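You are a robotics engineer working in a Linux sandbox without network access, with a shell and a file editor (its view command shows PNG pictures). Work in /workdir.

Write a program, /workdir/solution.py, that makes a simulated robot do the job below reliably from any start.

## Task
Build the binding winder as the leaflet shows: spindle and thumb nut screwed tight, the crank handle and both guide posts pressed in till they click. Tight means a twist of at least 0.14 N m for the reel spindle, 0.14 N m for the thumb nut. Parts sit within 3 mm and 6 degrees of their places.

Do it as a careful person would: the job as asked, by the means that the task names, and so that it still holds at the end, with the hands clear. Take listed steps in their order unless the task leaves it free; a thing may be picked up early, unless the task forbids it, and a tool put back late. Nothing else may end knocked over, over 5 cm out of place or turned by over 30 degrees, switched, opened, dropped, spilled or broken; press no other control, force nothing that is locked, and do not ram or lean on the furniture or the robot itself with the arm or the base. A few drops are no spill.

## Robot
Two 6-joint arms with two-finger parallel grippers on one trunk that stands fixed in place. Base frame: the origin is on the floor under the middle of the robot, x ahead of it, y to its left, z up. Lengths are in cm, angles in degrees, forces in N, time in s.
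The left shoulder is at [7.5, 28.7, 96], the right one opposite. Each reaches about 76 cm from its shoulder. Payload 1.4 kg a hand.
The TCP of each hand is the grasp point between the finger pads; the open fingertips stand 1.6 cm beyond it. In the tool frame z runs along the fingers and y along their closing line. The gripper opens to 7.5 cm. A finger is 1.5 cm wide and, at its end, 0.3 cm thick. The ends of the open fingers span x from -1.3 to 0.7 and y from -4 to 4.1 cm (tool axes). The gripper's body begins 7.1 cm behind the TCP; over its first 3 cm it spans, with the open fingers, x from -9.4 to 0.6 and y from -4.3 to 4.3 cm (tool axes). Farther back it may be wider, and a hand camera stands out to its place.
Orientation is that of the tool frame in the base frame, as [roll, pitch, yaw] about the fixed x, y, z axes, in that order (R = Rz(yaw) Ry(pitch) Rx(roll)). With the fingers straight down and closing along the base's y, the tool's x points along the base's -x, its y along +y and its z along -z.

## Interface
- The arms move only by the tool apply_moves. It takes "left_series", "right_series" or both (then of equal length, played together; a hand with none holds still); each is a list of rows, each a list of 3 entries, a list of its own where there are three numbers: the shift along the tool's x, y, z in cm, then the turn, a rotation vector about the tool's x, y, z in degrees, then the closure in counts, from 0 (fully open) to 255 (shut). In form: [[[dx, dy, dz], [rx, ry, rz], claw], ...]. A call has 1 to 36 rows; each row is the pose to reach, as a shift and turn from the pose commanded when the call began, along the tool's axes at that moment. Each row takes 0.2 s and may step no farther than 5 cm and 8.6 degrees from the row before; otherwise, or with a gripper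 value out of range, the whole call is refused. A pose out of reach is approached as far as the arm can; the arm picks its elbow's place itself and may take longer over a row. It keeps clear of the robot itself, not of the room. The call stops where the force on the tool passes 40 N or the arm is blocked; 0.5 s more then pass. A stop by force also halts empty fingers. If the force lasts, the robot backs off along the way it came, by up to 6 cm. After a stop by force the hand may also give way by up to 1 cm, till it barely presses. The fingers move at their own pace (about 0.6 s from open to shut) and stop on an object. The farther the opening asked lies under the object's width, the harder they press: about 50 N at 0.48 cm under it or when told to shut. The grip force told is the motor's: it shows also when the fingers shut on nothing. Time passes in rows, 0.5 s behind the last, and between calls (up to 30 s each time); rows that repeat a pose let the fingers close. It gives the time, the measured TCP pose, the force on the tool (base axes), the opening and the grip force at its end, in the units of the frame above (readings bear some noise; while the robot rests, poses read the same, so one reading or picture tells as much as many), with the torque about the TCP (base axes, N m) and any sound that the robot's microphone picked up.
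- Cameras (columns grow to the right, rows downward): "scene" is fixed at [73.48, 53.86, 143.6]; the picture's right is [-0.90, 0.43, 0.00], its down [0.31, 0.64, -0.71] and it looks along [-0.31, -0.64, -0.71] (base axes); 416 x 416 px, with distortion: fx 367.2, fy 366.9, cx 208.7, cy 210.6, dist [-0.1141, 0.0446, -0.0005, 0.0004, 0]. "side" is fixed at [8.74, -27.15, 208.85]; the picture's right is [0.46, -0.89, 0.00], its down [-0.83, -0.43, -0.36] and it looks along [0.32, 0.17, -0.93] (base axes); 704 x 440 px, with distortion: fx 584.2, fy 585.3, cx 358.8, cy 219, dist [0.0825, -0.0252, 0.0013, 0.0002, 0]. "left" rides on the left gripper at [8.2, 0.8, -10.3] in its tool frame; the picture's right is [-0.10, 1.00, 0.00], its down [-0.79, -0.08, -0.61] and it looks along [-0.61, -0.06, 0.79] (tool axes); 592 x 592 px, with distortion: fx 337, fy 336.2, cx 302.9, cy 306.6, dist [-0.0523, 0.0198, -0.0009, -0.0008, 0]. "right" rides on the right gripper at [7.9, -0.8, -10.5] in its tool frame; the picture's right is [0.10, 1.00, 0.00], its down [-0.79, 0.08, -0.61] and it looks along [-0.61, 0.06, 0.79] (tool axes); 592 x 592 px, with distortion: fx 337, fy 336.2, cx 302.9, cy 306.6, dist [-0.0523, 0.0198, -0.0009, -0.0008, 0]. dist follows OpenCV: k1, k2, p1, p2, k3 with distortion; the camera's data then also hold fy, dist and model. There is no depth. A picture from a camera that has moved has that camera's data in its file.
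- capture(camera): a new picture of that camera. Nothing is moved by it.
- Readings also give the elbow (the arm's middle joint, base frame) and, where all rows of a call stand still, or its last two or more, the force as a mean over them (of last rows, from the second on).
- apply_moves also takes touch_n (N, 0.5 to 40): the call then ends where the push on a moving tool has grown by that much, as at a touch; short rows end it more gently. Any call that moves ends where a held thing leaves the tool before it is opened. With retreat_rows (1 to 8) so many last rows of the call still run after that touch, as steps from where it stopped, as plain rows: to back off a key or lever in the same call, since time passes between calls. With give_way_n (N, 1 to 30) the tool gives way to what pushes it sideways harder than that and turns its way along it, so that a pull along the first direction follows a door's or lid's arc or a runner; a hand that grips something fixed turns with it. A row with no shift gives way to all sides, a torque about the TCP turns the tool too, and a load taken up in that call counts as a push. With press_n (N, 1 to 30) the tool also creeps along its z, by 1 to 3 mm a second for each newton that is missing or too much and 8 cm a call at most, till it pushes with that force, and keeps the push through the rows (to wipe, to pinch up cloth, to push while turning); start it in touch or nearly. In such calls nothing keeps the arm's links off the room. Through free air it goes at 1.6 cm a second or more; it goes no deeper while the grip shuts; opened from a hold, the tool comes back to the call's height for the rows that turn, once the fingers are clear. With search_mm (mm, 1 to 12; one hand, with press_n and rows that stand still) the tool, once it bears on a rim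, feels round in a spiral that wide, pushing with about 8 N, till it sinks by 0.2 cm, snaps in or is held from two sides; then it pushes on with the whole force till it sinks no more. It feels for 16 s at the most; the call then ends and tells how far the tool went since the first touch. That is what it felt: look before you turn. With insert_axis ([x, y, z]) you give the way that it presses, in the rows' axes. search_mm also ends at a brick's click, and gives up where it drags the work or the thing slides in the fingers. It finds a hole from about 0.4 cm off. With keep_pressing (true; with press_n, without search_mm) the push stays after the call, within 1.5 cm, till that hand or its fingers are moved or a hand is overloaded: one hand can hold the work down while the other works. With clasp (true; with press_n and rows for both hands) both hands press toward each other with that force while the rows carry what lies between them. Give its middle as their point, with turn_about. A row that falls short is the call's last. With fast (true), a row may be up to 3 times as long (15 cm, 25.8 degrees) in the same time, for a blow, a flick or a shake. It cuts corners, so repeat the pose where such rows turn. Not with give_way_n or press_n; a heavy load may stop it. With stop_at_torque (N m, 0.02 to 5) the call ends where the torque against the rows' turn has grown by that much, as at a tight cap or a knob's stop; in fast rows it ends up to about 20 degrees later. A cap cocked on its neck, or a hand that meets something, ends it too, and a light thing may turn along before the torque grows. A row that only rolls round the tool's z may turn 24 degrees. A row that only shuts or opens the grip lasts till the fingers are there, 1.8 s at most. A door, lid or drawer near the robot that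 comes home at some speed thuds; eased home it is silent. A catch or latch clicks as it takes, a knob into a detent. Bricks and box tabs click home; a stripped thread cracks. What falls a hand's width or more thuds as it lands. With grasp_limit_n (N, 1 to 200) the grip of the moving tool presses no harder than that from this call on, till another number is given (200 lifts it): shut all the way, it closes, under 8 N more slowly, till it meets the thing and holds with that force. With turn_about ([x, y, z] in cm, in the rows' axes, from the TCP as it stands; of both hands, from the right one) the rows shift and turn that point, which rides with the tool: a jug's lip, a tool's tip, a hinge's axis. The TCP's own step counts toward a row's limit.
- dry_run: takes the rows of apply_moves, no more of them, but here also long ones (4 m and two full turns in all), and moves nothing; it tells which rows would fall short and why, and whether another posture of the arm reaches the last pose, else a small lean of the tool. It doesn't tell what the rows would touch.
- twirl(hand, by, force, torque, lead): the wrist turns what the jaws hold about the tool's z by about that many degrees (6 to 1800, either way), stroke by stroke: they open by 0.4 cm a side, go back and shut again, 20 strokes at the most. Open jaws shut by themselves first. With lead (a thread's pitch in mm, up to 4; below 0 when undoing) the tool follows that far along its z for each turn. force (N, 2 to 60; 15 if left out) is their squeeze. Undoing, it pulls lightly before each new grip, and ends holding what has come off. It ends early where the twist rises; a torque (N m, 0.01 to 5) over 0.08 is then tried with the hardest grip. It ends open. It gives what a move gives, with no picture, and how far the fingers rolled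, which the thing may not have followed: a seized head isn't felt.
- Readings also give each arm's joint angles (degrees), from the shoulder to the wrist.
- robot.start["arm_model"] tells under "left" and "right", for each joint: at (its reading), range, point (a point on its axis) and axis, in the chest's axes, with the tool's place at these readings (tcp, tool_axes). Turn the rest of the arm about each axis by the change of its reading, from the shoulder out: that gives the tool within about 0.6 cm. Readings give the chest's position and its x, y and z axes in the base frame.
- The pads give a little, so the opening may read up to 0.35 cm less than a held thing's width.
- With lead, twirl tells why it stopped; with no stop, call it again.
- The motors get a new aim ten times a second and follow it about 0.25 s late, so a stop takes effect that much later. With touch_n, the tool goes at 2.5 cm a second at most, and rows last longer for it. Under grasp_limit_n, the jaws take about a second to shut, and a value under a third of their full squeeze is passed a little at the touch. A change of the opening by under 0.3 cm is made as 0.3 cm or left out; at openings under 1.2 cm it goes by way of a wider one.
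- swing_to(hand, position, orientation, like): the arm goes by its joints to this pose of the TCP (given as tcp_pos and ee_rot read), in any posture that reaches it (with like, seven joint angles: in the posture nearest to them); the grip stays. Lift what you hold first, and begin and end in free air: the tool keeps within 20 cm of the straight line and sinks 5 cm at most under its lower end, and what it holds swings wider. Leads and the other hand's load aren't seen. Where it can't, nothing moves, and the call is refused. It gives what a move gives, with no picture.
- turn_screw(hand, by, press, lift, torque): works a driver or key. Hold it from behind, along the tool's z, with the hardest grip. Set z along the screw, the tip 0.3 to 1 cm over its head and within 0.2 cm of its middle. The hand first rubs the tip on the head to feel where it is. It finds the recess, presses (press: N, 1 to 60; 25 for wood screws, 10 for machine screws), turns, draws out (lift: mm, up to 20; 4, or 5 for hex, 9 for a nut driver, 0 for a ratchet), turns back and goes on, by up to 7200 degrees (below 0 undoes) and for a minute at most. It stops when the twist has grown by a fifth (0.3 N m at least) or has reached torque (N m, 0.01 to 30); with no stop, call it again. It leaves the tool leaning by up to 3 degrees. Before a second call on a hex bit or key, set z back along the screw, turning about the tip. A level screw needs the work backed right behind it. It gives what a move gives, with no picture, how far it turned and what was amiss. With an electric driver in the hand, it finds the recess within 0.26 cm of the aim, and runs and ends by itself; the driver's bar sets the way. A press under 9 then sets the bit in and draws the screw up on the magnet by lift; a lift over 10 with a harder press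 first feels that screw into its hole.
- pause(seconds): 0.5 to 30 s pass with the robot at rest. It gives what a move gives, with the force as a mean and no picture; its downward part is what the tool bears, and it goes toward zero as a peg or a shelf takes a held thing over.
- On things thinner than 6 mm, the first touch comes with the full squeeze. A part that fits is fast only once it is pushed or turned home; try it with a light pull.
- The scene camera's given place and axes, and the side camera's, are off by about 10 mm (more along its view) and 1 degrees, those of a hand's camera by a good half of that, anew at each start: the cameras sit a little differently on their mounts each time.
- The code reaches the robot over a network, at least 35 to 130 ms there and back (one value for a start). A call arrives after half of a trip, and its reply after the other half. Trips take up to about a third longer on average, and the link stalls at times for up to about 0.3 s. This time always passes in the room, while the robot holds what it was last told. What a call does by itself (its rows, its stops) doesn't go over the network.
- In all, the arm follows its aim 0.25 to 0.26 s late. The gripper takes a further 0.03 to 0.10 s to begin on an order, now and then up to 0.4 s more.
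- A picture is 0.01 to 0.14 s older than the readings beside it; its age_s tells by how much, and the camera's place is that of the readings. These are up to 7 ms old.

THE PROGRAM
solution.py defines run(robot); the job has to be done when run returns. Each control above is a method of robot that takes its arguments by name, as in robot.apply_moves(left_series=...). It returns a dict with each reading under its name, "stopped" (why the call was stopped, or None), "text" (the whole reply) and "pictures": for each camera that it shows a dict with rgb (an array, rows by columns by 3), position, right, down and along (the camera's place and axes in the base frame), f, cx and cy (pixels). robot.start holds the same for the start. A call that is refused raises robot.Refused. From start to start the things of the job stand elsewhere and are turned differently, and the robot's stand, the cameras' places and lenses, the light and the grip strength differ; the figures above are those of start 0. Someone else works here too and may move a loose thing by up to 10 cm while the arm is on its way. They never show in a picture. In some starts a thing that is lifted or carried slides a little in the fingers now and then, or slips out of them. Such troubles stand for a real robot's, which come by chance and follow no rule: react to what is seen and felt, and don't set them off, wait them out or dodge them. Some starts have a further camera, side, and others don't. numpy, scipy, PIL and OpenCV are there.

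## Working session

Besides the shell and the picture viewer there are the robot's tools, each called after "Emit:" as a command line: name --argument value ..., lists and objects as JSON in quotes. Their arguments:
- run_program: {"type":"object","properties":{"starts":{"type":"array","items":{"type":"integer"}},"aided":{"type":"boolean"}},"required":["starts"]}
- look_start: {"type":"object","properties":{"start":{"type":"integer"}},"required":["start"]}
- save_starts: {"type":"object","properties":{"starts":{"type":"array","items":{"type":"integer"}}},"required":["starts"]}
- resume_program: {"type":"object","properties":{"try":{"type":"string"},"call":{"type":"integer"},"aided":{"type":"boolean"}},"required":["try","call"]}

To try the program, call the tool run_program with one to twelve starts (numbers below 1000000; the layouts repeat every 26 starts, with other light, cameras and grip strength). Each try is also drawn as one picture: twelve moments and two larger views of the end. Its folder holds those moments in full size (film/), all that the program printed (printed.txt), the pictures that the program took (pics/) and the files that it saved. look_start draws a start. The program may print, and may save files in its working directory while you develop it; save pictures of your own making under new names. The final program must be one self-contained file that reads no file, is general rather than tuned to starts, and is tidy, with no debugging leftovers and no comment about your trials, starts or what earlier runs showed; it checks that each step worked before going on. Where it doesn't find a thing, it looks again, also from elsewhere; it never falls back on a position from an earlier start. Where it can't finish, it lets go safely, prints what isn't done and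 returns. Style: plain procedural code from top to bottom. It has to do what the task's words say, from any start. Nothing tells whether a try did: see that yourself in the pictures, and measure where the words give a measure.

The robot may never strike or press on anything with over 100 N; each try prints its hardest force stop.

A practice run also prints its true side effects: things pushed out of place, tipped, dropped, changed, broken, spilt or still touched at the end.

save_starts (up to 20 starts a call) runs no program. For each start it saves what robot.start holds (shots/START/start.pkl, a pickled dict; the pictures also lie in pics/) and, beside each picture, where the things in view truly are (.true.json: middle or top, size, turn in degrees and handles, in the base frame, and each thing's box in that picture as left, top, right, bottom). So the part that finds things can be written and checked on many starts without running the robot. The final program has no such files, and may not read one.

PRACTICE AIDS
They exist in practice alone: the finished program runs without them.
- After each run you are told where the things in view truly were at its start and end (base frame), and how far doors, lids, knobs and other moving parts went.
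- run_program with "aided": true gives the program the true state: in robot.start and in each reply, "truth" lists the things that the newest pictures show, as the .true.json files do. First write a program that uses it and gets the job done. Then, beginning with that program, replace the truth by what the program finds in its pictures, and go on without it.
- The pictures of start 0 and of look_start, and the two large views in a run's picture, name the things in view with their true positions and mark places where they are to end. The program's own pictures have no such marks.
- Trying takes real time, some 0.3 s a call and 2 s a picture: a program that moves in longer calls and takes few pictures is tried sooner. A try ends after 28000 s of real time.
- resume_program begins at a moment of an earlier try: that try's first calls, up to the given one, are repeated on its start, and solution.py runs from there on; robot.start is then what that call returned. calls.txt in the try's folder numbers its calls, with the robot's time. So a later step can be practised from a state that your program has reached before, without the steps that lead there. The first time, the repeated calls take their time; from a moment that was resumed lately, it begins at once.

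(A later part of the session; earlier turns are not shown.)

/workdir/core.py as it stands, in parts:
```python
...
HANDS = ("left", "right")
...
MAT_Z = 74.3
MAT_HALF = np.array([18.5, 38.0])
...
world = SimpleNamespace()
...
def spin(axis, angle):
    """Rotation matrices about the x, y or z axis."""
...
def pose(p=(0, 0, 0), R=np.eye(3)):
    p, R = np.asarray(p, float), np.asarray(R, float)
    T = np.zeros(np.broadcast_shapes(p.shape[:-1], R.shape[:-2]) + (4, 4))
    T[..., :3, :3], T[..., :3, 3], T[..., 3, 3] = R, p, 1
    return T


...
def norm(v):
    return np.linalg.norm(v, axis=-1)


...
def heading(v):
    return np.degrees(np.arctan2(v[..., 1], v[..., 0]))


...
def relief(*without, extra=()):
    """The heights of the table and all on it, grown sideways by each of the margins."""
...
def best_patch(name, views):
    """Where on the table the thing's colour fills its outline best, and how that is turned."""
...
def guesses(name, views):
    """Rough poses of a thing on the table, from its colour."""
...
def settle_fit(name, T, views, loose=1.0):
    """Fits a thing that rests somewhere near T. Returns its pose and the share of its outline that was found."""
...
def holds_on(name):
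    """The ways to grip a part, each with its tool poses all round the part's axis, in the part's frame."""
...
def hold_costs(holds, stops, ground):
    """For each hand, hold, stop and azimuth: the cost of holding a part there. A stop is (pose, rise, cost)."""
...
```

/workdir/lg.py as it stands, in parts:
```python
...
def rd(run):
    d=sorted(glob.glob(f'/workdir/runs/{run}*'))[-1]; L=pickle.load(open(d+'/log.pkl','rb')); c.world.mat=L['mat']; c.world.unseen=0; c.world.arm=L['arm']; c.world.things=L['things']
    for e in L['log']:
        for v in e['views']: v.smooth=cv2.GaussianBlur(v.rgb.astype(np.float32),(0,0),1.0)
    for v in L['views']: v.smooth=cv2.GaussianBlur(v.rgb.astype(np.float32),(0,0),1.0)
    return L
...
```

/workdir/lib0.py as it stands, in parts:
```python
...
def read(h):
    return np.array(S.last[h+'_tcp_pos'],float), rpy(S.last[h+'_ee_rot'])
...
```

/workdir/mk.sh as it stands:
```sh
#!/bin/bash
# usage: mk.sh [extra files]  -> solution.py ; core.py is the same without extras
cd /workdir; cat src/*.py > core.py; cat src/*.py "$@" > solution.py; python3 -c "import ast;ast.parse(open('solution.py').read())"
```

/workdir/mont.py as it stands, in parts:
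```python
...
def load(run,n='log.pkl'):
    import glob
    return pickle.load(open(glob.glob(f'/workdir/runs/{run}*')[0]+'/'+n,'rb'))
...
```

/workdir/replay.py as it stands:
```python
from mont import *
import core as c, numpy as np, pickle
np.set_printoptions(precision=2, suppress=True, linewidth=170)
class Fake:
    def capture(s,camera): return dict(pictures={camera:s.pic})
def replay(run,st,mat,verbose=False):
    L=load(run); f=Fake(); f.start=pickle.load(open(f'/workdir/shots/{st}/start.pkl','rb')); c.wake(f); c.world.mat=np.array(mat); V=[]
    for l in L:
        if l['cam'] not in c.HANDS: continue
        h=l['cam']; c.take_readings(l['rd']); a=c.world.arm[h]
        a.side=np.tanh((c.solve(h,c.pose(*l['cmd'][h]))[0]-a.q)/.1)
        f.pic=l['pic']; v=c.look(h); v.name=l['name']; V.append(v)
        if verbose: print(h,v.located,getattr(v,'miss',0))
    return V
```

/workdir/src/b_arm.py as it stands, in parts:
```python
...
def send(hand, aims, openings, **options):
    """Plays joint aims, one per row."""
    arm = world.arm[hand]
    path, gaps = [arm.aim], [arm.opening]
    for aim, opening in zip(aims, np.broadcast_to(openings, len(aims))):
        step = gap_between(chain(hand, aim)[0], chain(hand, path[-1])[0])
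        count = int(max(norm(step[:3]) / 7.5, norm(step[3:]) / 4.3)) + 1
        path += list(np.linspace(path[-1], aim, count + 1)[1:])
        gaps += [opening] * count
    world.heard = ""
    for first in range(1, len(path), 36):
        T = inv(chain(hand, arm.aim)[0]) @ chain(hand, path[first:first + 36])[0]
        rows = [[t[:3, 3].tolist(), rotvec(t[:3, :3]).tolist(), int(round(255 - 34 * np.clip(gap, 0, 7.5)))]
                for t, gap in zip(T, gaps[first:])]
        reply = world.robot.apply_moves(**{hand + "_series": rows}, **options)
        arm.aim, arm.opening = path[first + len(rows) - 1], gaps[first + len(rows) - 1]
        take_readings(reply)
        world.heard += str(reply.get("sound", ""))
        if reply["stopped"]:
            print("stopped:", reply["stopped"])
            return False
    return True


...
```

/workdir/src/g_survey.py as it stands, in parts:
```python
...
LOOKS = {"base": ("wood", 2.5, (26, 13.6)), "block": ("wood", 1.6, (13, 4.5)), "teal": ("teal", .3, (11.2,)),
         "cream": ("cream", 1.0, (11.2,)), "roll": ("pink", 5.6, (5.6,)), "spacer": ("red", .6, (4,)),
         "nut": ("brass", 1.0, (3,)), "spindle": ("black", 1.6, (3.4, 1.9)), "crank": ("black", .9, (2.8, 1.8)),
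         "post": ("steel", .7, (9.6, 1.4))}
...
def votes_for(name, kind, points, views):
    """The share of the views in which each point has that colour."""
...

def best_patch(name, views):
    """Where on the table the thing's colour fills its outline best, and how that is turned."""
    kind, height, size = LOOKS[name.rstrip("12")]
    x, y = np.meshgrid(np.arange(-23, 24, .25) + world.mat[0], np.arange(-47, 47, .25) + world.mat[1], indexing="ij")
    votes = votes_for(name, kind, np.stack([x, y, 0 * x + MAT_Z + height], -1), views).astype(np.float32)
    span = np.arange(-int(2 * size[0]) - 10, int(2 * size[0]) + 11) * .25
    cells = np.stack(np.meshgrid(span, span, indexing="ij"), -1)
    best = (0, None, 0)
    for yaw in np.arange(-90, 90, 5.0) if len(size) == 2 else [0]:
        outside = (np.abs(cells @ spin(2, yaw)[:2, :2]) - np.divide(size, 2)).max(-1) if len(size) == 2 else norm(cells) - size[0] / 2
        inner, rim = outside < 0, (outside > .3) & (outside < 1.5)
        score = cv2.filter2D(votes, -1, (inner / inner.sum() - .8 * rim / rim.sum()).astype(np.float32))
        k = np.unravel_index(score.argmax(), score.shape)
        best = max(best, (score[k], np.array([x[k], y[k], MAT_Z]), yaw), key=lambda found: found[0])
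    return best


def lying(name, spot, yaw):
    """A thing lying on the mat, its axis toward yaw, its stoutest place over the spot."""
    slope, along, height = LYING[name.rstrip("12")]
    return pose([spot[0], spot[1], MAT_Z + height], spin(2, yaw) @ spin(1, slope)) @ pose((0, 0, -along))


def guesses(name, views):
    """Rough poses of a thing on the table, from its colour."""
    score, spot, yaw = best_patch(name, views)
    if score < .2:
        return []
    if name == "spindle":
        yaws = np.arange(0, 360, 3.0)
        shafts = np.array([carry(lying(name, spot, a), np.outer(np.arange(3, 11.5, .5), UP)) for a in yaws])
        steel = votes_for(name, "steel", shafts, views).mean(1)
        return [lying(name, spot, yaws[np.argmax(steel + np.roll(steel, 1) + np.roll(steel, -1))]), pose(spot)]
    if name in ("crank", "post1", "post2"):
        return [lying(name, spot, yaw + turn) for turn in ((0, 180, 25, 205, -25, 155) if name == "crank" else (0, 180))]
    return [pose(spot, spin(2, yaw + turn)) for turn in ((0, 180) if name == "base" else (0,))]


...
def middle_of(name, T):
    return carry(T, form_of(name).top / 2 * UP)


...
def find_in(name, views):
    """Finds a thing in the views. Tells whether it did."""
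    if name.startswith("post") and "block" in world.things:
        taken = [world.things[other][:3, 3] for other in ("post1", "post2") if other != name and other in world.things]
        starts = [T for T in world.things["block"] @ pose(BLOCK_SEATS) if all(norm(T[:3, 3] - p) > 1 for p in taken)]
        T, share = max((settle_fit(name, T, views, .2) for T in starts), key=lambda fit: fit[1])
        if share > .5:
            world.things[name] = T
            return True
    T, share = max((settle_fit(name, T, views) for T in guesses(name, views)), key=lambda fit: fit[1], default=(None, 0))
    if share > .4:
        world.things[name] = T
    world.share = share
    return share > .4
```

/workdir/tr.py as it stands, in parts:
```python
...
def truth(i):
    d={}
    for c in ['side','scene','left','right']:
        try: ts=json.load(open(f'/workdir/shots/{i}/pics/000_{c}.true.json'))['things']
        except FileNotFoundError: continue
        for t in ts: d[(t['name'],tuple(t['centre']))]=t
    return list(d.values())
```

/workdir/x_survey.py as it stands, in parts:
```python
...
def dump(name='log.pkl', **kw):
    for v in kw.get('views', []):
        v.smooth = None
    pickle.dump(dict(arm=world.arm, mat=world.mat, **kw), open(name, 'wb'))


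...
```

```bash
cd /workdir && cat x_dbg.py x_e.py lg.py sv.py plot.py mont.py tr.py; ls runs/012_start11 runs/012_start11/film; cat runs/012_start11/printed.txt; du -sh runs; df -h .
```

```text
import pickle, time, copy
np.set_printoptions(precision=2, suppress=True, linewidth=170)
LOG, CALLS = [], []
QUIET = False


def strip(v):
    v = copy.copy(v)
    v.smooth = None
    return v


def note(*a, view=None):
    text = ' '.join(('%.2f' % x if isinstance(x, float) else str(x)) for x in a)
    if not QUIET:
        print(len(CALLS) + world.call0, text)
    views = [] if view is None else view if isinstance(view, list) else [view]
    LOG.append(dict(text=text, call=len(CALLS) + world.call0, views=[strip(v) for v in views], things={n: place_of(n) for n in world.things},
                    arm={h: copy.copy(a) for h, a in world.arm.items()}, truth=getattr(world, 'truth', None)))


class Logged:
    def __init__(s, robot):
        s.robot, s.start, s.Refused = robot, robot.start, robot.Refused

    def __getattr__(s, name):
        def call(**kw):
            r = getattr(s.robot, name)(**kw)
            if 'truth' in r:
                world.truth = r['truth']
            CALLS.append(dict(name=name, kw=kw, reply={k: v for k, v in r.items() if k != 'pictures'}, aim={h: a.aim for h, a in world.arm.items()}))
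            return r
        return call


def checkpoint(name):
    d = {k: v for k, v in vars(world).items() if k not in ('robot', 'views')}
    d['call0'] = len(CALLS) + world.call0
    pickle.dump(d, open('cp_%s.pkl' % name, 'wb'))
    print('checkpoint', name, d['call0'])


def restore(robot, path):
    vars(world).update(pickle.load(open('/workdir/runs/' + path + '.pkl', 'rb')))
    world.robot = Logged(robot)
    world.views = []


def finish():
    pickle.dump(dict(log=LOG, calls=CALLS, arm=world.arm, mat=world.mat, things=world.things, views=[strip(v) for v in getattr(world, 'views', [])]), open('log.pkl', 'wb'))


def true_of(part):
    return [(t['centre'], t['yaw'], t['tilt']) for t in world.truth if part in t['name']]


def begin(robot):
    world.call0 = 0
    wake(Logged(robot))
    world.things, world.unseen = {}, 12.2
    world.mat = find_mat([make_view(p) for p in robot.start["pictures"].values()])
    world.views = []
    for hand in HANDS:
        park(hand)
    for hand in HANDS:
        world.views += survey(hand)
        park(hand)
    for n in ('base', 'block', 'post1', 'post2', 'teal', 'cream', 'roll', 'spacer', 'nut', 'spindle', 'crank'):
        if not find_in(n, world.views):
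            print(n, 'NOT FOUND')
    world.unseen = 0


def goals(n):
    B = world.things['base']; S = B @ pose(STUD)
    seat = {'spindle': 0, 'spacer': 1.8, 'teal': 2.7, 'roll': 3.03, 'cream': 7.95, 'nut': 10.7}
    if n == 'crank': return [(world.things['cream'] @ pose(SOCKET - [0, 0, .75]), 3, 0)]
    if n.startswith('post'): return [(B @ pose(POST_HOLES[int(n[-1]) - 1] - [0, 0, 1.2]), 3, 0)]
    if n in ('spindle', 'nut'): return [(S @ pose((0, 0, seat[n])), 3, 0)]
    return [(S @ pose((0, 0, seat[n] + d)), 12.8 - seat[n] - d, .6 * d) for d in (0, 1, 2, 3, 4.5)]


def fetch(n, force=40):
    for k in range(4):
        p = plan_move(n, goals(n))
        note('plan', n, p.hand, p.hold.pitch, p.hold.height, p.final, p.cost)
        pick(n, p, force)
        if p.final:
            return p
        T = tool_for(p.hand, p.goal, p.tool)
        travel(p.hand, joints_for(p.hand, above(p.hand, T, world.arm[p.hand].gap))[0])
        glide(p.hand, shifted(T, .05 * UP), .4)
        release(p.hand)
        rise(p.hand)
        vs = look_at(p.hand, middle_of(n, world.things[n]), [n], heading(T[:3, 3] - shoulder(p.hand)))
        T, share = settle_fit(n, world.things[n], vs)
        note('relay', share, gap_between(T, world.things[n]), view=vs)
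        world.things[n] = T


def hover(p, n, high):
    hand = p.hand
    seat = goals(n)[0][0]
    T = tool_for(hand, shifted(seat, high * UP), p.tool)
    travel(hand, joints_for(hand, shifted(T, 1.5 * UP))[0])
    glide(hand, T, .4)
    P = place_of(n)
    points = carry(P, [(0, 0, 0), (0, 0, -1), (0, 0, p.hold.height)])
    az = heading(-T[:3, 0] * np.cos(np.radians(p.hold.pitch)) + T[:3, 2] * np.sin(np.radians(p.hold.pitch)))
    vs = look_at(OTHER[hand], points, [n, 'spindle', 'base'], az + 85 * SIDE[hand], 35)
    vs.append(look(hand))
    sight_held(hand, vs)
    B, share, _ = fit_pose('base', world.things['base'], vs, [.05, .05, .3, .1, .1, .03])
    note('base', share, gap_between(B, world.things['base']), [v.located for v in vs], view=vs)
    return vs


def off(hand, seat):
    P = place_of(world.arm[hand].held)
    return np.r_[np.degrees(P[:2, 2]), P[:3, 3] - seat[:3, 3]]


def run(robot):
    try:
        main(robot)
    finally:
        finish()


def main(robot):
    begin(robot)
    checkpoint('survey')
    h = 'left'; arm = world.arm[h]
    P = carry(world.things['base'], (-3, -2, BASE_TOP))
    T = pose(P, tool_axes(heading(P - shoulder(h)), 30)) @ pose((-.55, 0, -1.55))
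    travel(h, joints_for(h, shifted(T, 3 * UP))[0], 0)
    glide(h, shifted(T, .6 * UP), .4)
    n = home_in(h, T, P, .05, .5)
    note('home', n, gap_between(tool(h), T))
    q0 = arm.q.copy(); deg = sinking(h, P)[1]
    rec = []
    def rd(tag, pic=True):
        v = look(h, True) if pic else None
        arm.slack = np.zeros(6)
        r = send and world.robot.pause(seconds=1.0); take_readings(r)
        rec.append(dict(tag=tag, q=arm.q, aim=arm.aim, F=r[h + '_force'], M=r[h + '_ft_torque'], tool=tool(h), cam=v.tool if pic else None))
        note(tag, 'lag', arm.aim - arm.q, 'F', np.array(r[h + '_force']), 'off', gap_between(tool(h), T)[[0, 1, 3, 4, 5]], 'cam', gap_between(v.tool, T)[[0, 1, 3, 4, 5]] if pic else '')
    for d in (.3, .5, .7):
        drive(h, q0 + np.outer([d - .1, d], [0, deg, 0, 0, 0, 0]), push=np.zeros(3)); rd('d%.1f' % d, False)
    qc = q0 + [0, .5 * deg, 0, 0, 0, 0]
    last = 0
    for f in (2, 5, 10, 15, 20, 25, 10, 0):
        arm.lead[:] = 0
        send(h, [qc + lag_terms(h, qc, 0 * qc) @ arm.lag + push_terms(h, qc, P) @ (-x * UP) for x in np.linspace(last, f, 6)[1:]], 0); last = f
        rd('f%d' % f)
    pickle.dump(rec, open('rec.pkl', 'wb'))
    rise(h); park(h)
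    p = fetch('spindle')
    world.plan = p
    hover(p, 'spindle', 2.4)
    seat = goals('spindle')[0][0]
    note('off', off(p.hand, seat), true_of('spindle'))
    checkpoint('hover')
from dbg import *
import glob,sys
def rd(run):
    d=sorted(glob.glob(f'/workdir/runs/{run}*'))[-1]; L=pickle.load(open(d+'/log.pkl','rb')); c.world.mat=L['mat']; c.world.unseen=0; c.world.arm=L['arm']; c.world.things=L['things']
    for e in L['log']:
        for v in e['views']: v.smooth=cv2.GaussianBlur(v.rgb.astype(np.float32),(0,0),1.0)
    for v in L['views']: v.smooth=cv2.GaussianBlur(v.rgb.astype(np.float32),(0,0),1.0)
    return L
def at(e):
    c.world.arm=e['arm']; c.world.things=e['things']
def drawn(v,names,scale=1.5,centre=None,half=None,size=600):
    if centre is None: m=np.array([296,296.]); r=296; size=int(592*scale)
    else: m=c.project(v,centre); r=half*v.K[0,0]/c.norm(centre-v.T[:3,3])
    s=size/2/r; M=np.array([[-s,0,size/2+s*m[0]],[0,-s,size/2+s*m[1]]]); o=cv2.warpAffine(v.rgb,M,(size,size),flags=cv2.INTER_CUBIC)
    for n in names:
        T=c.world.things[n]
        for h,a in c.world.arm.items():
            if a.held==n: T=v.hands[h][0]@a.grip
        for p in c.visible_edges(v,n,T)[1]: cv2.circle(o,tuple(np.rint((M@[*p,1])*16).astype(int).tolist()),14,(0,255,0),-1,cv2.LINE_AA,4)
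    return o
def sheet(run,keys,cols=4,half=None,size=440,draw=True,out='v/a.png'):
    L=rd(run); ims=[]
    for e in L['log']:
        if any(k in e['text'] for k in keys):
            at(e)
            for v in e['views']:
                held=[a.held for a in c.world.arm.values() if a.held]; w=e['text'].split()
                n=held[0] if held else next((x for x in w if x in c.world.things),None)
                ctr=None if half is None else (c.world.things[n][:3,3]+[0,0,.5] if n else v.T[:3,3]+13*v.T[:3,2])
                o=drawn(v,list(c.world.things) if draw else [],size/592,ctr,half,size); cv2.putText(o,f"{e['call']} {e['text'][:24]}",(4,14),0,.5,(255,255,0),1); ims.append(o)
    mont(ims,cols,out)
if __name__=='__main__':
    sheet(sys.argv[1],sys.argv[2].split(','),int(sys.argv[3]),float(sys.argv[4]) or None,int(sys.argv[5]),len(sys.argv)<7)
from dbg import *
import glob,re,os
def get(run):
    d=glob.glob(f'/workdir/runs/{run}*')[0]; st=int(d.split('start')[-1]); L=pickle.load(open(d+'/log.pkl','rb'))
    c.world.arm=L['arm']; c.world.mat=L['mat']; c.world.unseen=0
    for v in L['views']: v.smooth=cv2.GaussianBlur(v.rgb.astype(np.float32),(0,0),1.0)
    t=truth(st%26); b=[x for x in t if 'block' in x['name']][0]['centre']; m=np.array(b[:2])+[10,23.5]
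    th={k:c.shifted(T,[*(L['mat']-m),0]) for k,T in things_from(t).items()}
    th['base']=c.pose([*(L['mat']+[3.5,0]),74.3],c.spin(2,-90))
    return L,th
import cv2,numpy as np
COL=[(255,0,0),(0,160,0),(0,0,255),(200,0,200),(0,160,160),(200,130,0),(0,0,0)]
def plot(series,title='',W=440,H=330,dots=True):
    o=np.full((H,W,3),255,np.uint8); X=np.concatenate([np.asarray(s[0],float) for s in series]); Y=np.concatenate([np.asarray(s[1],float) for s in series])
    x0,x1,y0,y1=X.min(),X.max()+1e-6,Y.min(),Y.max()+1e-6
    f=lambda x,y:(int(45+(x-x0)/(x1-x0)*(W-55)),int(H-25-(y-y0)/(y1-y0)*(H-45)))
    def ticks(a,b):
        s=10**np.floor(np.log10((b-a)/3)); s*=1 if (b-a)/s<8 else 2 if (b-a)/s<16 else 5
        return np.arange(np.ceil(a/s),b/s+1e-9)*s
    for t in ticks(x0,x1): cv2.line(o,f(t,y0),f(t,y1),(220,)*3); cv2.putText(o,'%g'%round(t,4),(f(t,y0)[0]-10,H-8),0,.4,(0,0,0))
    for t in ticks(y0,y1): cv2.line(o,f(x0,t),f(x1,t),(220,)*3); cv2.putText(o,'%g'%round(t,4),(2,f(x0,t)[1]+4),0,.4,(0,0,0))
    for k,(x,y) in enumerate(series):
        P=[f(a,b) for a,b in zip(x,y)]
        for a,b in zip(P,P[1:]): cv2.line(o,a,b,COL[k%7],1,cv2.LINE_AA)
        if dots:
            for a in P: cv2.circle(o,a,2,COL[k%7],-1)
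    cv2.putText(o,title,(50,14),0,.5,(0,0,0)); return o
import cv2,numpy as np,pickle
def load(run,n='log.pkl'):
    import glob
    return pickle.load(open(glob.glob(f'/workdir/runs/{run}*')[0]+'/'+n,'rb'))
def mont(ims,cols,out='v/a.png',scale=1):
    ims=[cv2.resize(i,None,fx=scale,fy=scale,interpolation=cv2.INTER_CUBIC if scale>1 else cv2.INTER_AREA) if scale!=1 else i for i in ims]
    H=max(i.shape[0] for i in ims);W=max(i.shape[1] for i in ims)
    rows=-(-len(ims)//cols); o=np.zeros((rows*H,cols*W,3),np.uint8)
    for k,i in enumerate(ims): o[k//cols*H:k//cols*H+i.shape[0],k%cols*W:k%cols*W+i.shape[1]]=i
    cv2.imwrite('/workdir/'+out,o[:,:,::-1])
def up(i): return np.ascontiguousarray(i[::-1,::-1])
import json,glob
def truth(i):
    d={}
    for c in ['side','scene','left','right']:
        try: ts=json.load(open(f'/workdir/shots/{i}/pics/000_{c}.true.json'))['things']
        except FileNotFoundError: continue
        for t in ts: d[(t['name'],tuple(t['centre']))]=t
    return list(d.values())
runs/012_start11:
calls.txt
cp_hover.pkl
cp_survey.pkl
film
film.png
log.pkl
pics
printed.txt
rec.pkl
solution.py

runs/012_start11/film:
00_0s.png
01_15s.png
02_38s.png
03_53s.png
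04_75s.png
05_86s.png
06_109s.png
07_134s.png
08_160s.png
09_178s.png
10_212s.png
11_234s.png
block NOT FOUND
post1 NOT FOUND
post2 NOT FOUND
checkpoint survey 44
52 home 5 [-0.28 -0.6  -0.3   0.15 -0.16  0.52]
54 d0.3 lag [-0.03  1.53 -0.08  0.07 -0.03  0.02] F [-1.1  1.4  1. ] off [-0.2  -0.5   0.11 -0.13  0.43] cam 
56 d0.5 lag [-0.03  1.38 -0.27 -0.16  0.01 -0.06] F [-3.5  3.3  1.7] off [-0.01 -0.3   0.07 -0.08  0.12] cam 
58 d0.7 lag [ 0.12  1.57  0.01  0.05 -0.3  -0.08] F [-2.4  2.6  3.6] off [ 0.   -0.26  0.05 -0.07  0.1 ] cam 
61 f2 lag [-0.04  0.62  0.43  0.87  0.03 -0.  ] F [-0.6  0.3  2.1] off [ 0.   -0.23  0.04 -0.07  0.13] cam [ 0.12 -0.37  0.04  0.    0.19]
64 f5 lag [0.01 1.71 1.08 2.36 0.05 0.02] F [-0.5  0.6  4.5] off [ 0.08 -0.13 -0.   -0.04  0.05] cam [ 0.12 -0.34  0.04  0.    0.19]
67 f10 lag [0.01 3.56 2.2  4.86 0.18 0.  ] F [-1.1  0.   9.6] off [ 0.18  0.02 -0.06  0.   -0.06] cam [ 0.06 -0.45  0.03 -0.    0.19]
70 f15 lag [ 0.02  5.4   3.3   7.13  0.21 -0.04] F [ 1.1 -1.5 13.5] off [ 0.47  0.35 -0.19  0.12 -0.23] cam [ 0.13 -0.38  0.04  0.    0.19]
stopped: stopped in row 5 (left hand): the arm was blocked (hand on something outside); the commanded pose is now the measured one
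73 f20 lag [ 0.04  7.64  4.6  10.12  0.2   0.04] F [-0.8  0.4  1.3] off [ 0.04 -0.19  0.02 -0.05  0.07] cam [ 0.04 -0.41  0.04  0.    0.19]
76 f25 lag [ 0.09  9.07  6.56 11.78  0.31  0.08] F [-4.4  3.6  5.2] off [ 0.31  0.18  0.   -0.05  0.  ] cam [ 0.28 -0.1   0.04  0.    0.2 ]
79 f10 lag [-0.06  7.73  1.27 10.54  0.06  0.02] F [ 5.5 -5.4 -0.7] off [-5.2  -6.73  2.02 -1.73  4.21] cam [-5.08 -6.58  2.02 -1.6   4.12]
82 f0 lag [-0.06  9.23 -2.15 12.35 -0.12  0.01] F [ 7.  -4.9 -0.2] off [-12.14 -15.38   4.17  -3.54  10.51] cam [-12.17 -15.53   4.3   -3.44  10.53]
84 plan spindle right -45.00 4.00 True 2.21
87 pick spindle 0.47 [ 0.03 -0.    0.12  0.01  0.    0.  ]
88 over [-0.13  0.43 -0.39  0.39 -0.4  -0.03]
99 at 11 [0.03 0.19 2.49 0.31 0.05 0.03]
100 shut 1.08 35.00 [-0.01  0.25  2.93  0.25  0.05  0.07]
102 held 0.57 [ 0.13 -0.28  0.13 -0.08 -0.01 -0.09] 1.08
106 sight 0.60 [ 0.12  1.07  0.12  0.04 -0.02  0.11] [0.72 0.26 0.73 0.06 0.02 0.08]
106 base 1.00 [ 0.    0.    0.01 -0.03  0.    0.01] [np.True_]
106 off [-0.69 -1.22  0.59  0.17  2.94] [([52.2, -12.5, 86.0], -34.0, 1)]
checkpoint hover 106
488M	runs
Filesystem      Size  Used Avail Use% Mounted on
/dev/vda        252G  2.4G   79G   3% /
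```

View /workdir/runs/012_start11/film.png

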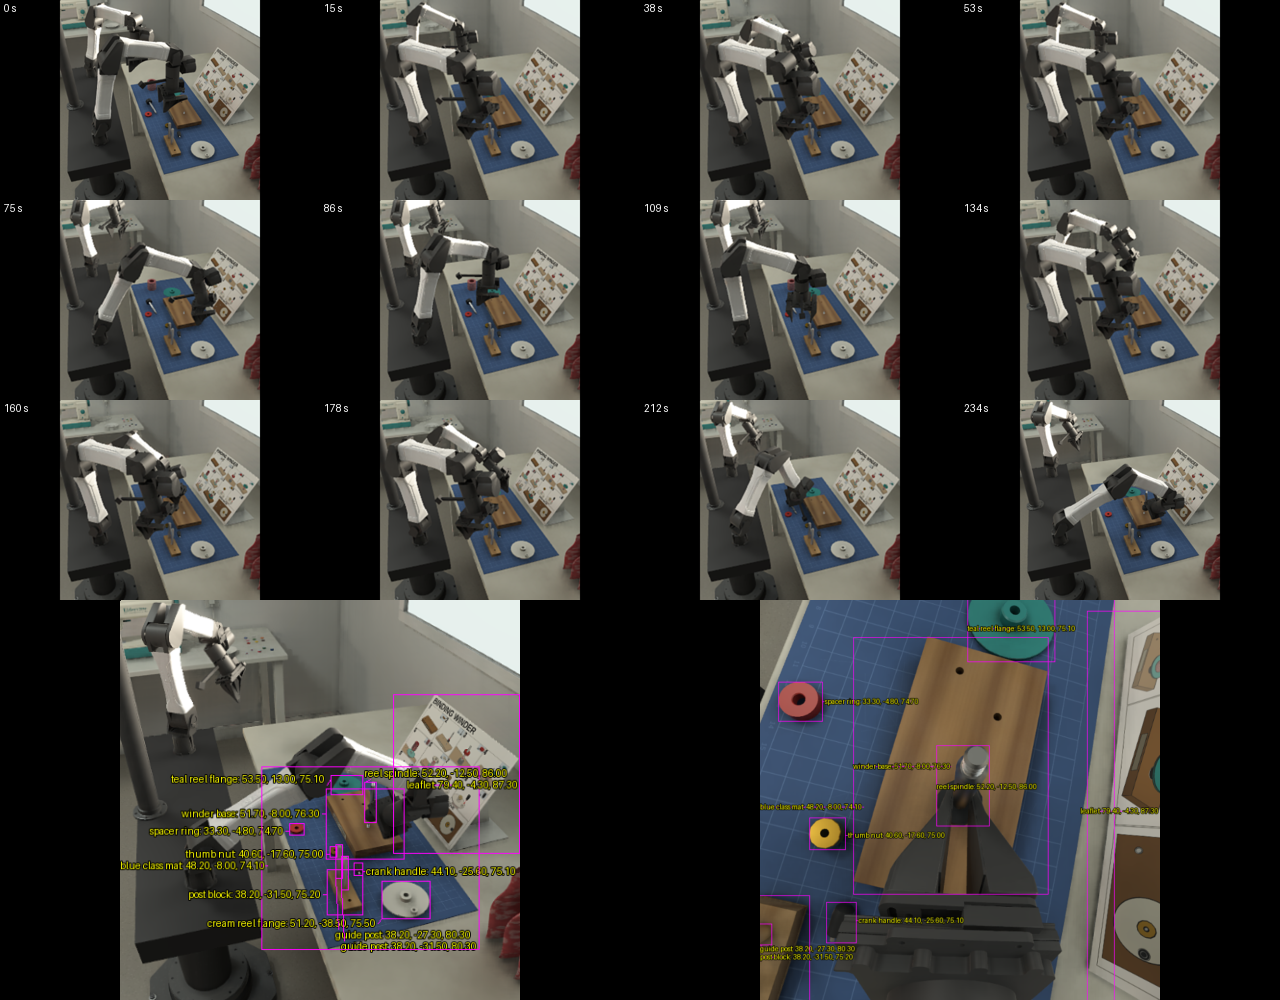

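```bash
cd /workdir && cat dbg.py && python3 -c "
from lg import *
L=rd('012')
c.world.things={k:v for k,v in L['things'].items() if k=='base'}
for a in c.world.arm.values(): a.held=None
V=L['views']
print(c.world.mat, L['things']['base'][:3,3])
print(c.best_patch('block',V))
for T in c.guesses('block',V):
    T2,s=c.settle_fit('block',T,V); print(T2[:3,3],c.heading(T2[:3,0]),s)
from tr import truth
for t in truth(11): print(t)
"
```

```text
from replay import *
import cv2,json
from tr import truth
NM={'winder base':'base','post block':'block','reel spindle':'spindle','spacer ring':'spacer','teal reel flange':'teal','pink binding roll':'roll','cream reel flange':'cream','thumb nut':'nut','crank handle':'crank','guide post':'post'}
def things_from(tr):
    out={};k=0
    for t in tr:
        if t['name'] not in NM: continue
        n=NM[t['name']]
        if n=='post': k+=1; n+=str(k)
        R=c.spin(2,t['yaw'])@c.spin(1,t['tilt']); out[n]=c.pose(t['centre'],R)@c.pose((0,0,-t['size'][2]/2))
    return out
def crop(v,name,T,size=300,draw=True,margin=1.25):
    px=c.project(v,c.carry(T,c.form_of(name).skin)); m=(px.min(0)+px.max(0))/2; r=max((px.max(0)-px.min(0)).max()/2*margin,18); s=size/2/r
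    M=np.array([[-s,0,size/2+s*m[0]],[0,-s,size/2+s*m[1]]]) if getattr(v,'hand',None) else np.array([[s,0,size/2-s*m[0]],[0,s,size/2-s*m[1]]])
    o=cv2.warpAffine(v.rgb,M,(size,size),flags=cv2.INTER_CUBIC)
    if draw:
        for p in c.visible_edges(v,name,T)[1]:
            cv2.circle(o,tuple(np.rint((M@[*p,1])*16).astype(int).tolist()),14,(0,255,0),-1,cv2.LINE_AA,4)
    return o
def near_views(V,name,T,n=4,maxd=30):
    o=[]
    for v in V:
        if not v.located: continue
        d=c.norm(v.T[:3,3]-T[:3,3]); k=len(c.visible_edges(v,name,T)[0]); a=len(c.outline(c.form_of(name),c.carry(c.inv(T),v.T[:3,3]),max(d/v.K[0,0]*4,.5 if c.form_of(name).box else 0))[0])
        if d<maxd and k>.55*a: o.append((d,v))
    return [v for d,v in sorted(o,key=lambda x:x[0])[:n]]
[48.  -8.5] [51.55 -8.47 74.38]
(np.float32(0.7132318), array([ 71.75, -17.5 ,  74.3 ]), np.float64(-90.0))
[ 71.91 -17.51  74.21] -88.37725287901645 0.3565714285714286
{'name': 'spacer ring', 'centre': [33.3, -4.8, 74.7], 'size': [4.0, 4.0, 0.9], 'yaw': 90.0, 'tilt': 0, 'foot_top_z': [74.3, 75.2], 'box': [499, 141, 547, 187]}
{'name': 'teal reel flange', 'centre': [53.5, 13.0, 75.1], 'size': [11.2, 11.2, 1.6], 'yaw': -170.0, 'tilt': 0, 'foot_top_z': [74.3, 75.9], 'box': [530, 294, 610, 356]}
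{'name': 'pink binding roll', 'centre': [42.3, 21.5, 77.2], 'size': [5.6, 5.6, 5.8], 'yaw': -93.0, 'tilt': 0, 'foot_top_z': [74.3, 80.1]}
{'name': 'cream reel flange', 'centre': [51.2, -38.5, 75.5], 'size': [11.2, 11.2, 2.4], 'yaw': -90.0, 'tilt': 0, 'foot_top_z': [74.3, 76.7], 'box': [141, 256, 237, 331]}
{'name': 'reel spindle', 'centre': [37.0, 0.2, 75.5], 'size': [3.6, 3.6, 12.0], 'yaw': -165.0, 'tilt': 98, 'foot_top_z': [72.2, 78.8], 'box': [493, 187, 610, 226]}
{'name': 'thumb nut', 'centre': [40.6, -17.6, 75.0], 'size': [3.0, 3.0, 1.5], 'yaw': 80.0, 'tilt': 0, 'foot_top_z': [74.3, 75.8], 'box': [364, 212, 395, 241]}
{'name': 'crank handle', 'centre': [44.1, -25.6, 75.1], 'size': [1.9, 1.9, 3.7], 'yaw': -161.0, 'tilt': 84, 'foot_top_z': [73.8, 76.5], 'box': [290, 242, 318, 263]}
{'name': 'guide post', 'centre': [38.2, -27.3, 80.3], 'size': [1.4, 1.4, 10.9], 'yaw': -90.0, 'tilt': 0, 'foot_top_z': [74.9, 85.8], 'box': [275, 194, 295, 256]}
{'name': 'guide post', 'centre': [38.2, -31.5, 80.3], 'size': [1.4, 1.4, 10.9], 'yaw': -90.0, 'tilt': 0, 'foot_top_z': [74.9, 85.8], 'box': [219, 191, 251, 252]}
{'name': 'post block', 'centre': [38.2, -31.5, 75.2], 'size': [13.0, 4.5, 1.8], 'yaw': -90.0, 'tilt': 0, 'foot_top_z': [74.3, 76.1], 'box': [172, 164, 313, 225]}
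{'name': 'blue class mat', 'centre': [48.2, -8.0, 74.1], 'size': [76.0, 37.0, 0.3], 'yaw': -90.0, 'tilt': 0, 'foot_top_z': [74.0, 74.3], 'box': [70, 81, 610, 390]}
{'name': 'winder base', 'centre': [51.7, -8.0, 76.3], 'size': [26.0, 13.6, 4.1], 'yaw': -90.0, 'tilt': 0, 'foot_top_z': [74.3, 78.4], 'box': [326, 258, 565, 364]}
```

```bash
cd /workdir && python3 - <<'E'
import re
p='src/g_survey.py'; s=open(p).read()
a=s.index('def best_patch'); b=s.index('def lying(')
s=s[:a]+'''def best_patches(name, views):
    """Where on the table the thing's colour fills its outline best, and how that is turned there."""
    kind, height, size = LOOKS[name.rstrip("12")]
    x, y = np.meshgrid(np.arange(-23, 24, .25) + world.mat[0], np.arange(-47, 47, .25) + world.mat[1], indexing="ij")
    votes = votes_for(name, kind, np.stack([x, y, 0 * x + MAT_Z + height], -1), views).astype(np.float32)
    span = np.arange(-int(2 * size[0]) - 10, int(2 * size[0]) + 11) * .25
    cells = np.stack(np.meshgrid(span, span, indexing="ij"), -1)
    yaws, scores = np.arange(-90, 90, 5.0) if len(size) == 2 else [0], []
    for yaw in yaws:
        outside = (np.abs(cells @ spin(2, yaw)[:2, :2]) - np.divide(size, 2)).max(-1) if len(size) == 2 else norm(cells) - size[0] / 2
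        inner, rim = outside < 0, (outside > .3) & (outside < 1.5)
        scores.append(cv2.filter2D(votes, -1, (inner / inner.sum() - .8 * rim / rim.sum()).astype(np.float32)))
    off_mat = (np.abs(x - world.mat[0]) > MAT_HALF[0]) | (np.abs(y - world.mat[1]) > MAT_HALF[1])
    score, patches = np.max(scores, axis=0) * np.where(off_mat, .4, 1), []
    while len(patches) < 3 and score.max() > .15:
        k = np.unravel_index(score.argmax(), score.shape)
        patches.append((np.array([x[k], y[k], MAT_Z]), yaws[np.argmax([s[k] for s in scores])]))
        score[np.hypot(x - x[k], y - y[k]) < max(2, size[0] / 2)] = 0
    return patches


'''+s[b:]
s=s.replace('''def guesses(name, views):
    """Rough poses of a thing on the table, from its colour."""
    score, spot, yaw = best_patch(name, views)
    if score < .2:
        return []
''','''def guesses(name, spot, yaw, views):
    """Rough poses of a thing whose colour shows at a spot on the table."""
''')
a=s.index('    T, share = max((settle_fit(name, T, views) for T in guesses')
s=s[:a]+'''    best, most = None, .4
    for spot, yaw in best_patches(name, views):
        T, share = max((settle_fit(name, T, views) for T in guesses(name, spot, yaw, views)), key=lambda fit: fit[1])
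        if share > most:
            best, most = T, share + .1
        if most > .65:
            break
    world.share = most - .1
    if best is not None:
        world.things[name] = best
    return best is not None
'''
open(p,'w').write(s)
p='src/b_arm.py'; s=open(p).read()
s=s.replace('''            print("stopped:", reply["stopped"])
''','''            print("stopped:", reply["stopped"])
            arm.aim = arm.q.copy()
''')
open(p,'w').write(s)
E
./mk.sh x_dbg.py x_e.py; python3 -c "
from lg import *
L=rd('012')
c.world.things={}
for a in c.world.arm.values(): a.held=None
V=L['views']
for n in ('base', 'block', 'post1', 'post2', 'teal', 'cream', 'roll', 'spacer', 'nut', 'spindle', 'crank'):
    print(n,c.find_in(n,V),round(c.world.share,2),c.middle_of(n,c.world.things[n]).round(2))
r=L['calls'][70]['reply']; print(L['calls'][70]['name'],r.keys()); print(r['text'])
for k,x in enumerate(L['calls']):
    if x['reply'].get('stopped'): print(k,x['reply']['text'])
for x in L['calls'][85:100]:
    r=x['reply']
    if 'right_force' in r: print(r['right_force'],r['right_ft_torque'],r['right_joint angles'],x['aim']['right'].round(1))
"
```

```text
base True 0.89 [51.54 -8.47 76.43]
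block True 0.78 [ 38.03 -31.98  75.2 ]
post1 True 0.78 [ 38.02 -27.78  80.34]
post2 True 0.78 [ 38.03 -31.99  80.34]
teal True 0.73 [53.33 12.52 75.12]
cream True 0.71 [ 51.02 -38.97  75.5 ]
roll True 0.96 [42.12 21.02 77.21]
spacer True 0.91 [33.13 -5.28 74.78]
nut True 0.82 [ 40.44 -18.08  75.02]
spindle True 0.53 [36.76 -0.3  75.42]
crank True 0.77 [ 43.95 -26.06  75.14]
apply_moves dict_keys(['stopped', 'text', 'clock', 'left_tcp_pos', 'left_ee_rot', 'left_force', 'left_ft_torque', 'left_finger_gap', 'left_grasp_force', 'left_joint angles', 'left_elbow', 'right_tcp_pos', 'right_ee_rot', 'right_force', 'right_ft_torque', 'right_finger_gap', 'right_grasp_force', 'right_joint angles', 'right_elbow', "left joints allow a turn about the tool's z of", 'chest position', 'chest axes', 'stops so far', 'stopped in row 5 (left hand)', 'truth'])
clock: 168.3
left_tcp_pos: [49.49, -5.36, 79.27]
left_ee_rot: [-179.9, 31.5, 139.9]
left_force: [-0.7, 0.4, 3.9]
left_ft_torque: [-0.01, -0.01, -0.02]
left_finger_gap: 0.0
left_grasp_force: 43.4
left_joint angles: [39.0, 55.2, 0.0, 69.4, 23.8, 89.4, -0.9]
left_elbow: [24.39, 15.09, 111.0]
right_tcp_pos: [24.66, -46.83, 102.8]
right_ee_rot: [179.9, 15.5, 138.1]
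right_force: [0.8, 0.2, -0.4]
right_ft_torque: [0.03, -0.01, 0.01]
right_finger_gap: 7.5
right_grasp_force: 0.1
right_joint angles: [-42.1, -8.3, 0.0, 100.6, 72.1, 89.9, -0.2]
right_elbow: [4.69, -28.8, 122.13]
left joints allow a turn about the tool's z of: [120.0, -120.0]
chest position: [-0.01, 0.02, 95.99]
chest axes: [[1.0, 0.0, 0.0001], [0.0, 1.0, -0.0001], [-0.0001, 0.0001, 1.0]]
stops so far: 1
stopped in row 5 (left hand): the arm was blocked (hand on something outside); the commanded pose is now the measured one
70 clock: 168.3
left_tcp_pos: [49.49, -5.36, 79.27]
left_ee_rot: [-179.9, 31.5, 139.9]
left_force: [-0.7, 0.4, 3.9]
left_ft_torque: [-0.01, -0.01, -0.02]
left_finger_gap: 0.0
left_grasp_force: 43.4
left_joint angles: [39.0, 55.2, 0.0, 69.4, 23.8, 89.4, -0.9]
left_elbow: [24.39, 15.09, 111.0]
right_tcp_pos: [24.66, -46.83, 102.8]
right_ee_rot: [179.9, 15.5, 138.1]
right_force: [0.8, 0.2, -0.4]
right_ft_torque: [0.03, -0.01, 0.01]
right_finger_gap: 7.5
right_grasp_force: 0.1
right_joint angles: [-42.1, -8.3, 0.0, 100.6, 72.1, 89.9, -0.2]
right_elbow: [4.69, -28.8, 122.13]
left joints allow a turn about the tool's z of: [120.0, -120.0]
chest position: [-0.01, 0.02, 95.99]
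chest axes: [[1.0, 0.0, 0.0001], [0.0, 1.0, -0.0001], [-0.0001, 0.0001, 1.0]]
stops so far: 1
stopped in row 5 (left hand): the arm was blocked (hand on something outside); the commanded pose is now the measured one
[-0.1, -0.6, 1.7] [-0.11, 0.03, -0.03] [32.2, 34.5, 0.0, 113.7, 3.0, 43.5, -53.5] [ 29.4  32.4 114.5   5.   44.9 -50.6]
[0.2, -0.5, 1.7] [-0.11, -0.01, -0.04] [32.5, 40.6, 0.0, 114.5, -4.2, 43.1, -53.3] [ 33.5  34.7 115.3   1.2  47.5 -53.5]
[-3.0, -1.2, 1.0] [-0.04, -0.01, -0.09] [32.5, 40.7, 0.0, 114.4, -4.2, 42.8, -54.3] [ 33.7  40.9 116.   -5.9  47.6 -52.1]
[-2.6, -1.4, 0.6] [-0.04, -0.05, 0.04] [32.5, 40.7, 0.0, 114.4, -4.2, 42.8, -54.2] [ 33.7  40.5 114.5  -4.6  48.  -54.4]
[-2.1, -0.6, 1.4] [-0.02, -0.03, 0.01] [32.5, 40.7, 0.0, 114.2, -4.2, 42.8, -54.2] [ 33.7  40.4 114.3  -4.5  47.5 -53. ]
[-3.1, -2.1, 0.2] [0.0, 0.0, -0.04] [32.5, 40.7, 0.0, 114.0, -3.2, 42.8, -54.4] [ 33.8  40.4 114.2  -4.5  47.4 -52.9]
[-3.3, -1.9, 1.3] [0.01, 0.04, -0.05] [32.6, 40.7, 0.0, 113.8, -2.8, 42.8, -55.2] [ 33.8  40.4 114.1  -3.2  47.4 -54. ]
[-1.0, -1.9, 1.1] [0.01, 0.01, 0.04] [32.6, 40.7, 0.0, 113.5, -2.8, 42.8, -55.1] [ 33.9  40.4 113.9  -3.5  47.4 -55.3]
[-2.0, -1.5, 0.5] [0.09, -0.02, 0.04] [32.8, 40.7, 0.0, 113.3, -1.9, 43.2, -55.2] [ 34.   40.4 113.7  -3.2  46.3 -53.9]
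[-3.9, -2.6, 0.8] [-0.02, -0.01, -0.06] [32.8, 41.5, 0.0, 112.8, -1.7, 42.9, -56.0] [ 34.1  40.4 113.3  -1.7  46.  -54.8]
[-0.2, -0.9, -1.4] [-0.02, -0.09, -0.01] [32.8, 41.4, 0.0, 112.7, -1.0, 42.6, -55.9] [ 34.   41.7 113.1  -2.2  48.1 -55.9]
[-2.5, -0.2, -1.4] [-0.05, -0.02, -0.06] [32.8, 41.4, 0.0, 112.3, -1.0, 42.2, -56.0] [ 34.   39.5 112.6  -0.9  48.5 -54.8]
[-1.4, -0.5, 0.0] [-0.04, 0.0, -0.04] [32.8, 41.5, 0.0, 112.0, -0.5, 41.9, -56.7] [ 34.   39.4 112.5  -1.4  48.6 -55.6]
[-3.1, -1.3, -0.1] [-0.02, -0.05, -0.04] [32.8, 41.5, 0.0, 111.7, 0.3, 41.7, -57.3] [ 33.8  40.7 112.1  -0.2  49.1 -56.7]
```

```bash
cd /workdir && cat t4.py replay.py && python3 - <<'E'
from lg import *
L=rd('012')
c.world.things={}
for a in c.world.arm.values(): a.held=None
V=L['views']
for n in ('base', 'block', 'post1', 'post2', 'teal', 'cream', 'roll', 'spacer', 'nut', 'spindle', 'crank'): c.find_in(n,V)
d=pickle.load(open('runs/012_start11/cp_survey.pkl','rb')); d['things']=dict(c.world.things); pickle.dump(d,open('runs/012_start11/cp_survey.pkl','wb'))
W=c.world; B0=W.things['base']; m0=W.mat.copy()
def longest(ok):
    o=np.r_[ok,ok]; best=cur=0
    for x in o: cur=cur+1 if x else 0; best=max(best,cur)
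    return min(best,36)*10-10
for bx,by in ((46.7,-8),(51.7,-8),(56.7,0),(56.7,4.5),(61.7,4.5),(66.7,2)):
    B=c.pose((bx,by,74.3),c.spin(2,-90)); W.mat=np.array([bx-3.5,by]); W.things={'base':B}
    for n,z in (('spindle',0),('nut',10.7)):
        H=c.holds_on(n); T=B@c.pose(c.STUD+[0,0,z]); tab=c.hold_costs(H,[(T,1,0)],c.relief())[:,:,0]
        r=sorted([(longest(np.isfinite(tab[h,i])),c.HANDS[h],H[i].pitch,round(H[i].height,1)) for h in (0,1) for i in range(len(H))],reverse=True)
        print(bx,by,n,[tuple(float(v) if not isinstance(v,str) else v[0] for v in x) for x in r[:5]])
E
```

```text
from sv import *
import sys,time
def goals(n):
    B=c.world.things['base']; S=B@c.pose(c.STUD)
    seat={'spindle':0,'spacer':1.8,'teal':2.7,'roll':3.03,'cream':7.95,'nut':10.7}
    if n=='crank': return [(S@c.pose((4.3,0,9.2)),3,0)]
    if n.startswith('post'): return [(B@c.pose(c.POST_HOLES[int(n[-1])-1]-[0,0,1.2]),3,0)]
    if n in('spindle','nut'): return [(S@c.pose((0,0,seat[n])),3,0)]
    return [(S@c.pose((0,0,seat[n]+d)),12.8-seat[n]-d,.6*d) for d in(0,1,2,3,4.5)]
def show(n):
    for k in range(4):
        t=time.time()
        try: p=c.plan_move(n,goals(n))
        except c.Trouble as e: print('   ',n,'FAIL'); break
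        T=c.world.things[n]@p.pick
        print('   ',n,p.hand,'pitch',p.hold.pitch,'h %.1f'%p.hold.height,'lean %.0f'%np.degrees(np.arcsin(T[2,1])),'cost %.1f'%p.cost,'final drop %.1f'%(p.goal[2,3]-goals(n)[0][0][2,3]) if p.final else ('relay',p.goal[:3,3],round(c.tilt(p.goal))),'%.1fs'%(time.time()-t))
        if p.final: break
        c.world.things[n]=p.goal
    c.world.things[n]=goals(n)[0][0]
if __name__=='__main__':
  for run in sys.argv[1:]:
    L,th=get(run); c.world.things={}
    for n in('base','block','post1','post2','teal','cream','roll','spacer','nut','spindle','crank'):
        if not c.find_in(n,L['views']): print(n,'NOT FOUND')
    for n in('spindle','spacer','teal','roll','cream','nut','crank','post1','post2'): show(n)
from mont import *
import core as c, numpy as np, pickle
np.set_printoptions(precision=2, suppress=True, linewidth=170)
class Fake:
    def capture(s,camera): return dict(pictures={camera:s.pic})
def replay(run,st,mat,verbose=False):
    L=load(run); f=Fake(); f.start=pickle.load(open(f'/workdir/shots/{st}/start.pkl','rb')); c.wake(f); c.world.mat=np.array(mat); V=[]
    for l in L:
        if l['cam'] not in c.HANDS: continue
        h=l['cam']; c.take_readings(l['rd']); a=c.world.arm[h]
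        a.side=np.tanh((c.solve(h,c.pose(*l['cmd'][h]))[0]-a.q)/.1)
        f.pic=l['pic']; v=c.look(h); v.name=l['name']; V.append(v)
        if verbose: print(h,v.located,getattr(v,'miss',0))
    return V
46.7 -8 spindle [(240.0, 'r', -5.0, 6.5), (230.0, 'r', 10.0, 9.3), (230.0, 'r', 10.0, 6.5), (230.0, 'r', 5.0, 9.3), (230.0, 'r', 5.0, 6.5)]
46.7 -8 nut [(230.0, 'r', 10.0, 1.0), (230.0, 'r', 7.5, 1.0), (230.0, 'r', 5.0, 0.9), (230.0, 'r', 2.5, 0.9), (230.0, 'r', 0.0, 0.9)]
51.7 -8 spindle [(230.0, 'r', 5.0, 6.5), (220.0, 'r', 15.0, 6.5), (220.0, 'r', 10.0, 9.3), (220.0, 'r', 10.0, 6.5), (200.0, 'r', 20.0, 6.5)]
51.7 -8 nut [(160.0, 'r', 52.5, 1.1), (160.0, 'r', 50.0, 1.1), (160.0, 'r', 47.5, 1.1), (160.0, 'r', 45.0, 1.1), (160.0, 'r', 42.5, 1.1)]
56.7 0 spindle [(130.0, 'r', 75.0, 9.3), (130.0, 'r', 75.0, 6.5), (130.0, 'r', 75.0, 4.0), (130.0, 'r', 70.0, 9.3), (130.0, 'r', 70.0, 6.5)]
56.7 0 nut [(130.0, 'r', 62.5, 1.1), (130.0, 'r', 60.0, 1.1), (120.0, 'r', 57.5, 1.1), (120.0, 'r', 55.0, 1.1), (120.0, 'r', 52.5, 1.1)]
56.7 4.5 spindle [(130.0, 'r', 75.0, 6.5), (130.0, 'r', 75.0, 4.0), (130.0, 'l', 75.0, 9.3), (120.0, 'r', 80.0, 9.3), (120.0, 'r', 80.0, 6.5)]
56.7 4.5 nut [(120.0, 'r', 62.5, 1.1), (120.0, 'r', 60.0, 1.1), (120.0, 'r', 57.5, 1.1), (120.0, 'l', 62.5, 1.1), (120.0, 'l', 60.0, 1.1)]
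61.7 4.5 spindle [(120.0, 'r', 80.0, 9.3), (120.0, 'r', 80.0, 6.5), (120.0, 'r', 75.0, 9.3), (120.0, 'r', 75.0, 6.5), (120.0, 'r', 75.0, 4.0)]
61.7 4.5 nut [(100.0, 'r', 62.5, 1.1), (100.0, 'r', 60.0, 1.1), (100.0, 'l', 62.5, 1.1), (100.0, 'l', 60.0, 1.1), (100.0, 'l', 57.5, 1.1)]
66.7 2 spindle [(110.0, 'r', 90.0, 9.3), (110.0, 'r', 85.0, 9.3), (110.0, 'r', 85.0, 6.5), (110.0, 'r', 80.0, 9.3), (110.0, 'r', 80.0, 6.5)]
66.7 2 nut [(70.0, 'r', 62.5, 1.1), (70.0, 'r', 60.0, 1.1), (70.0, 'r', 57.5, 1.1), (60.0, 'l', 62.5, 1.1), (60.0, 'l', 60.0, 1.1)]
```

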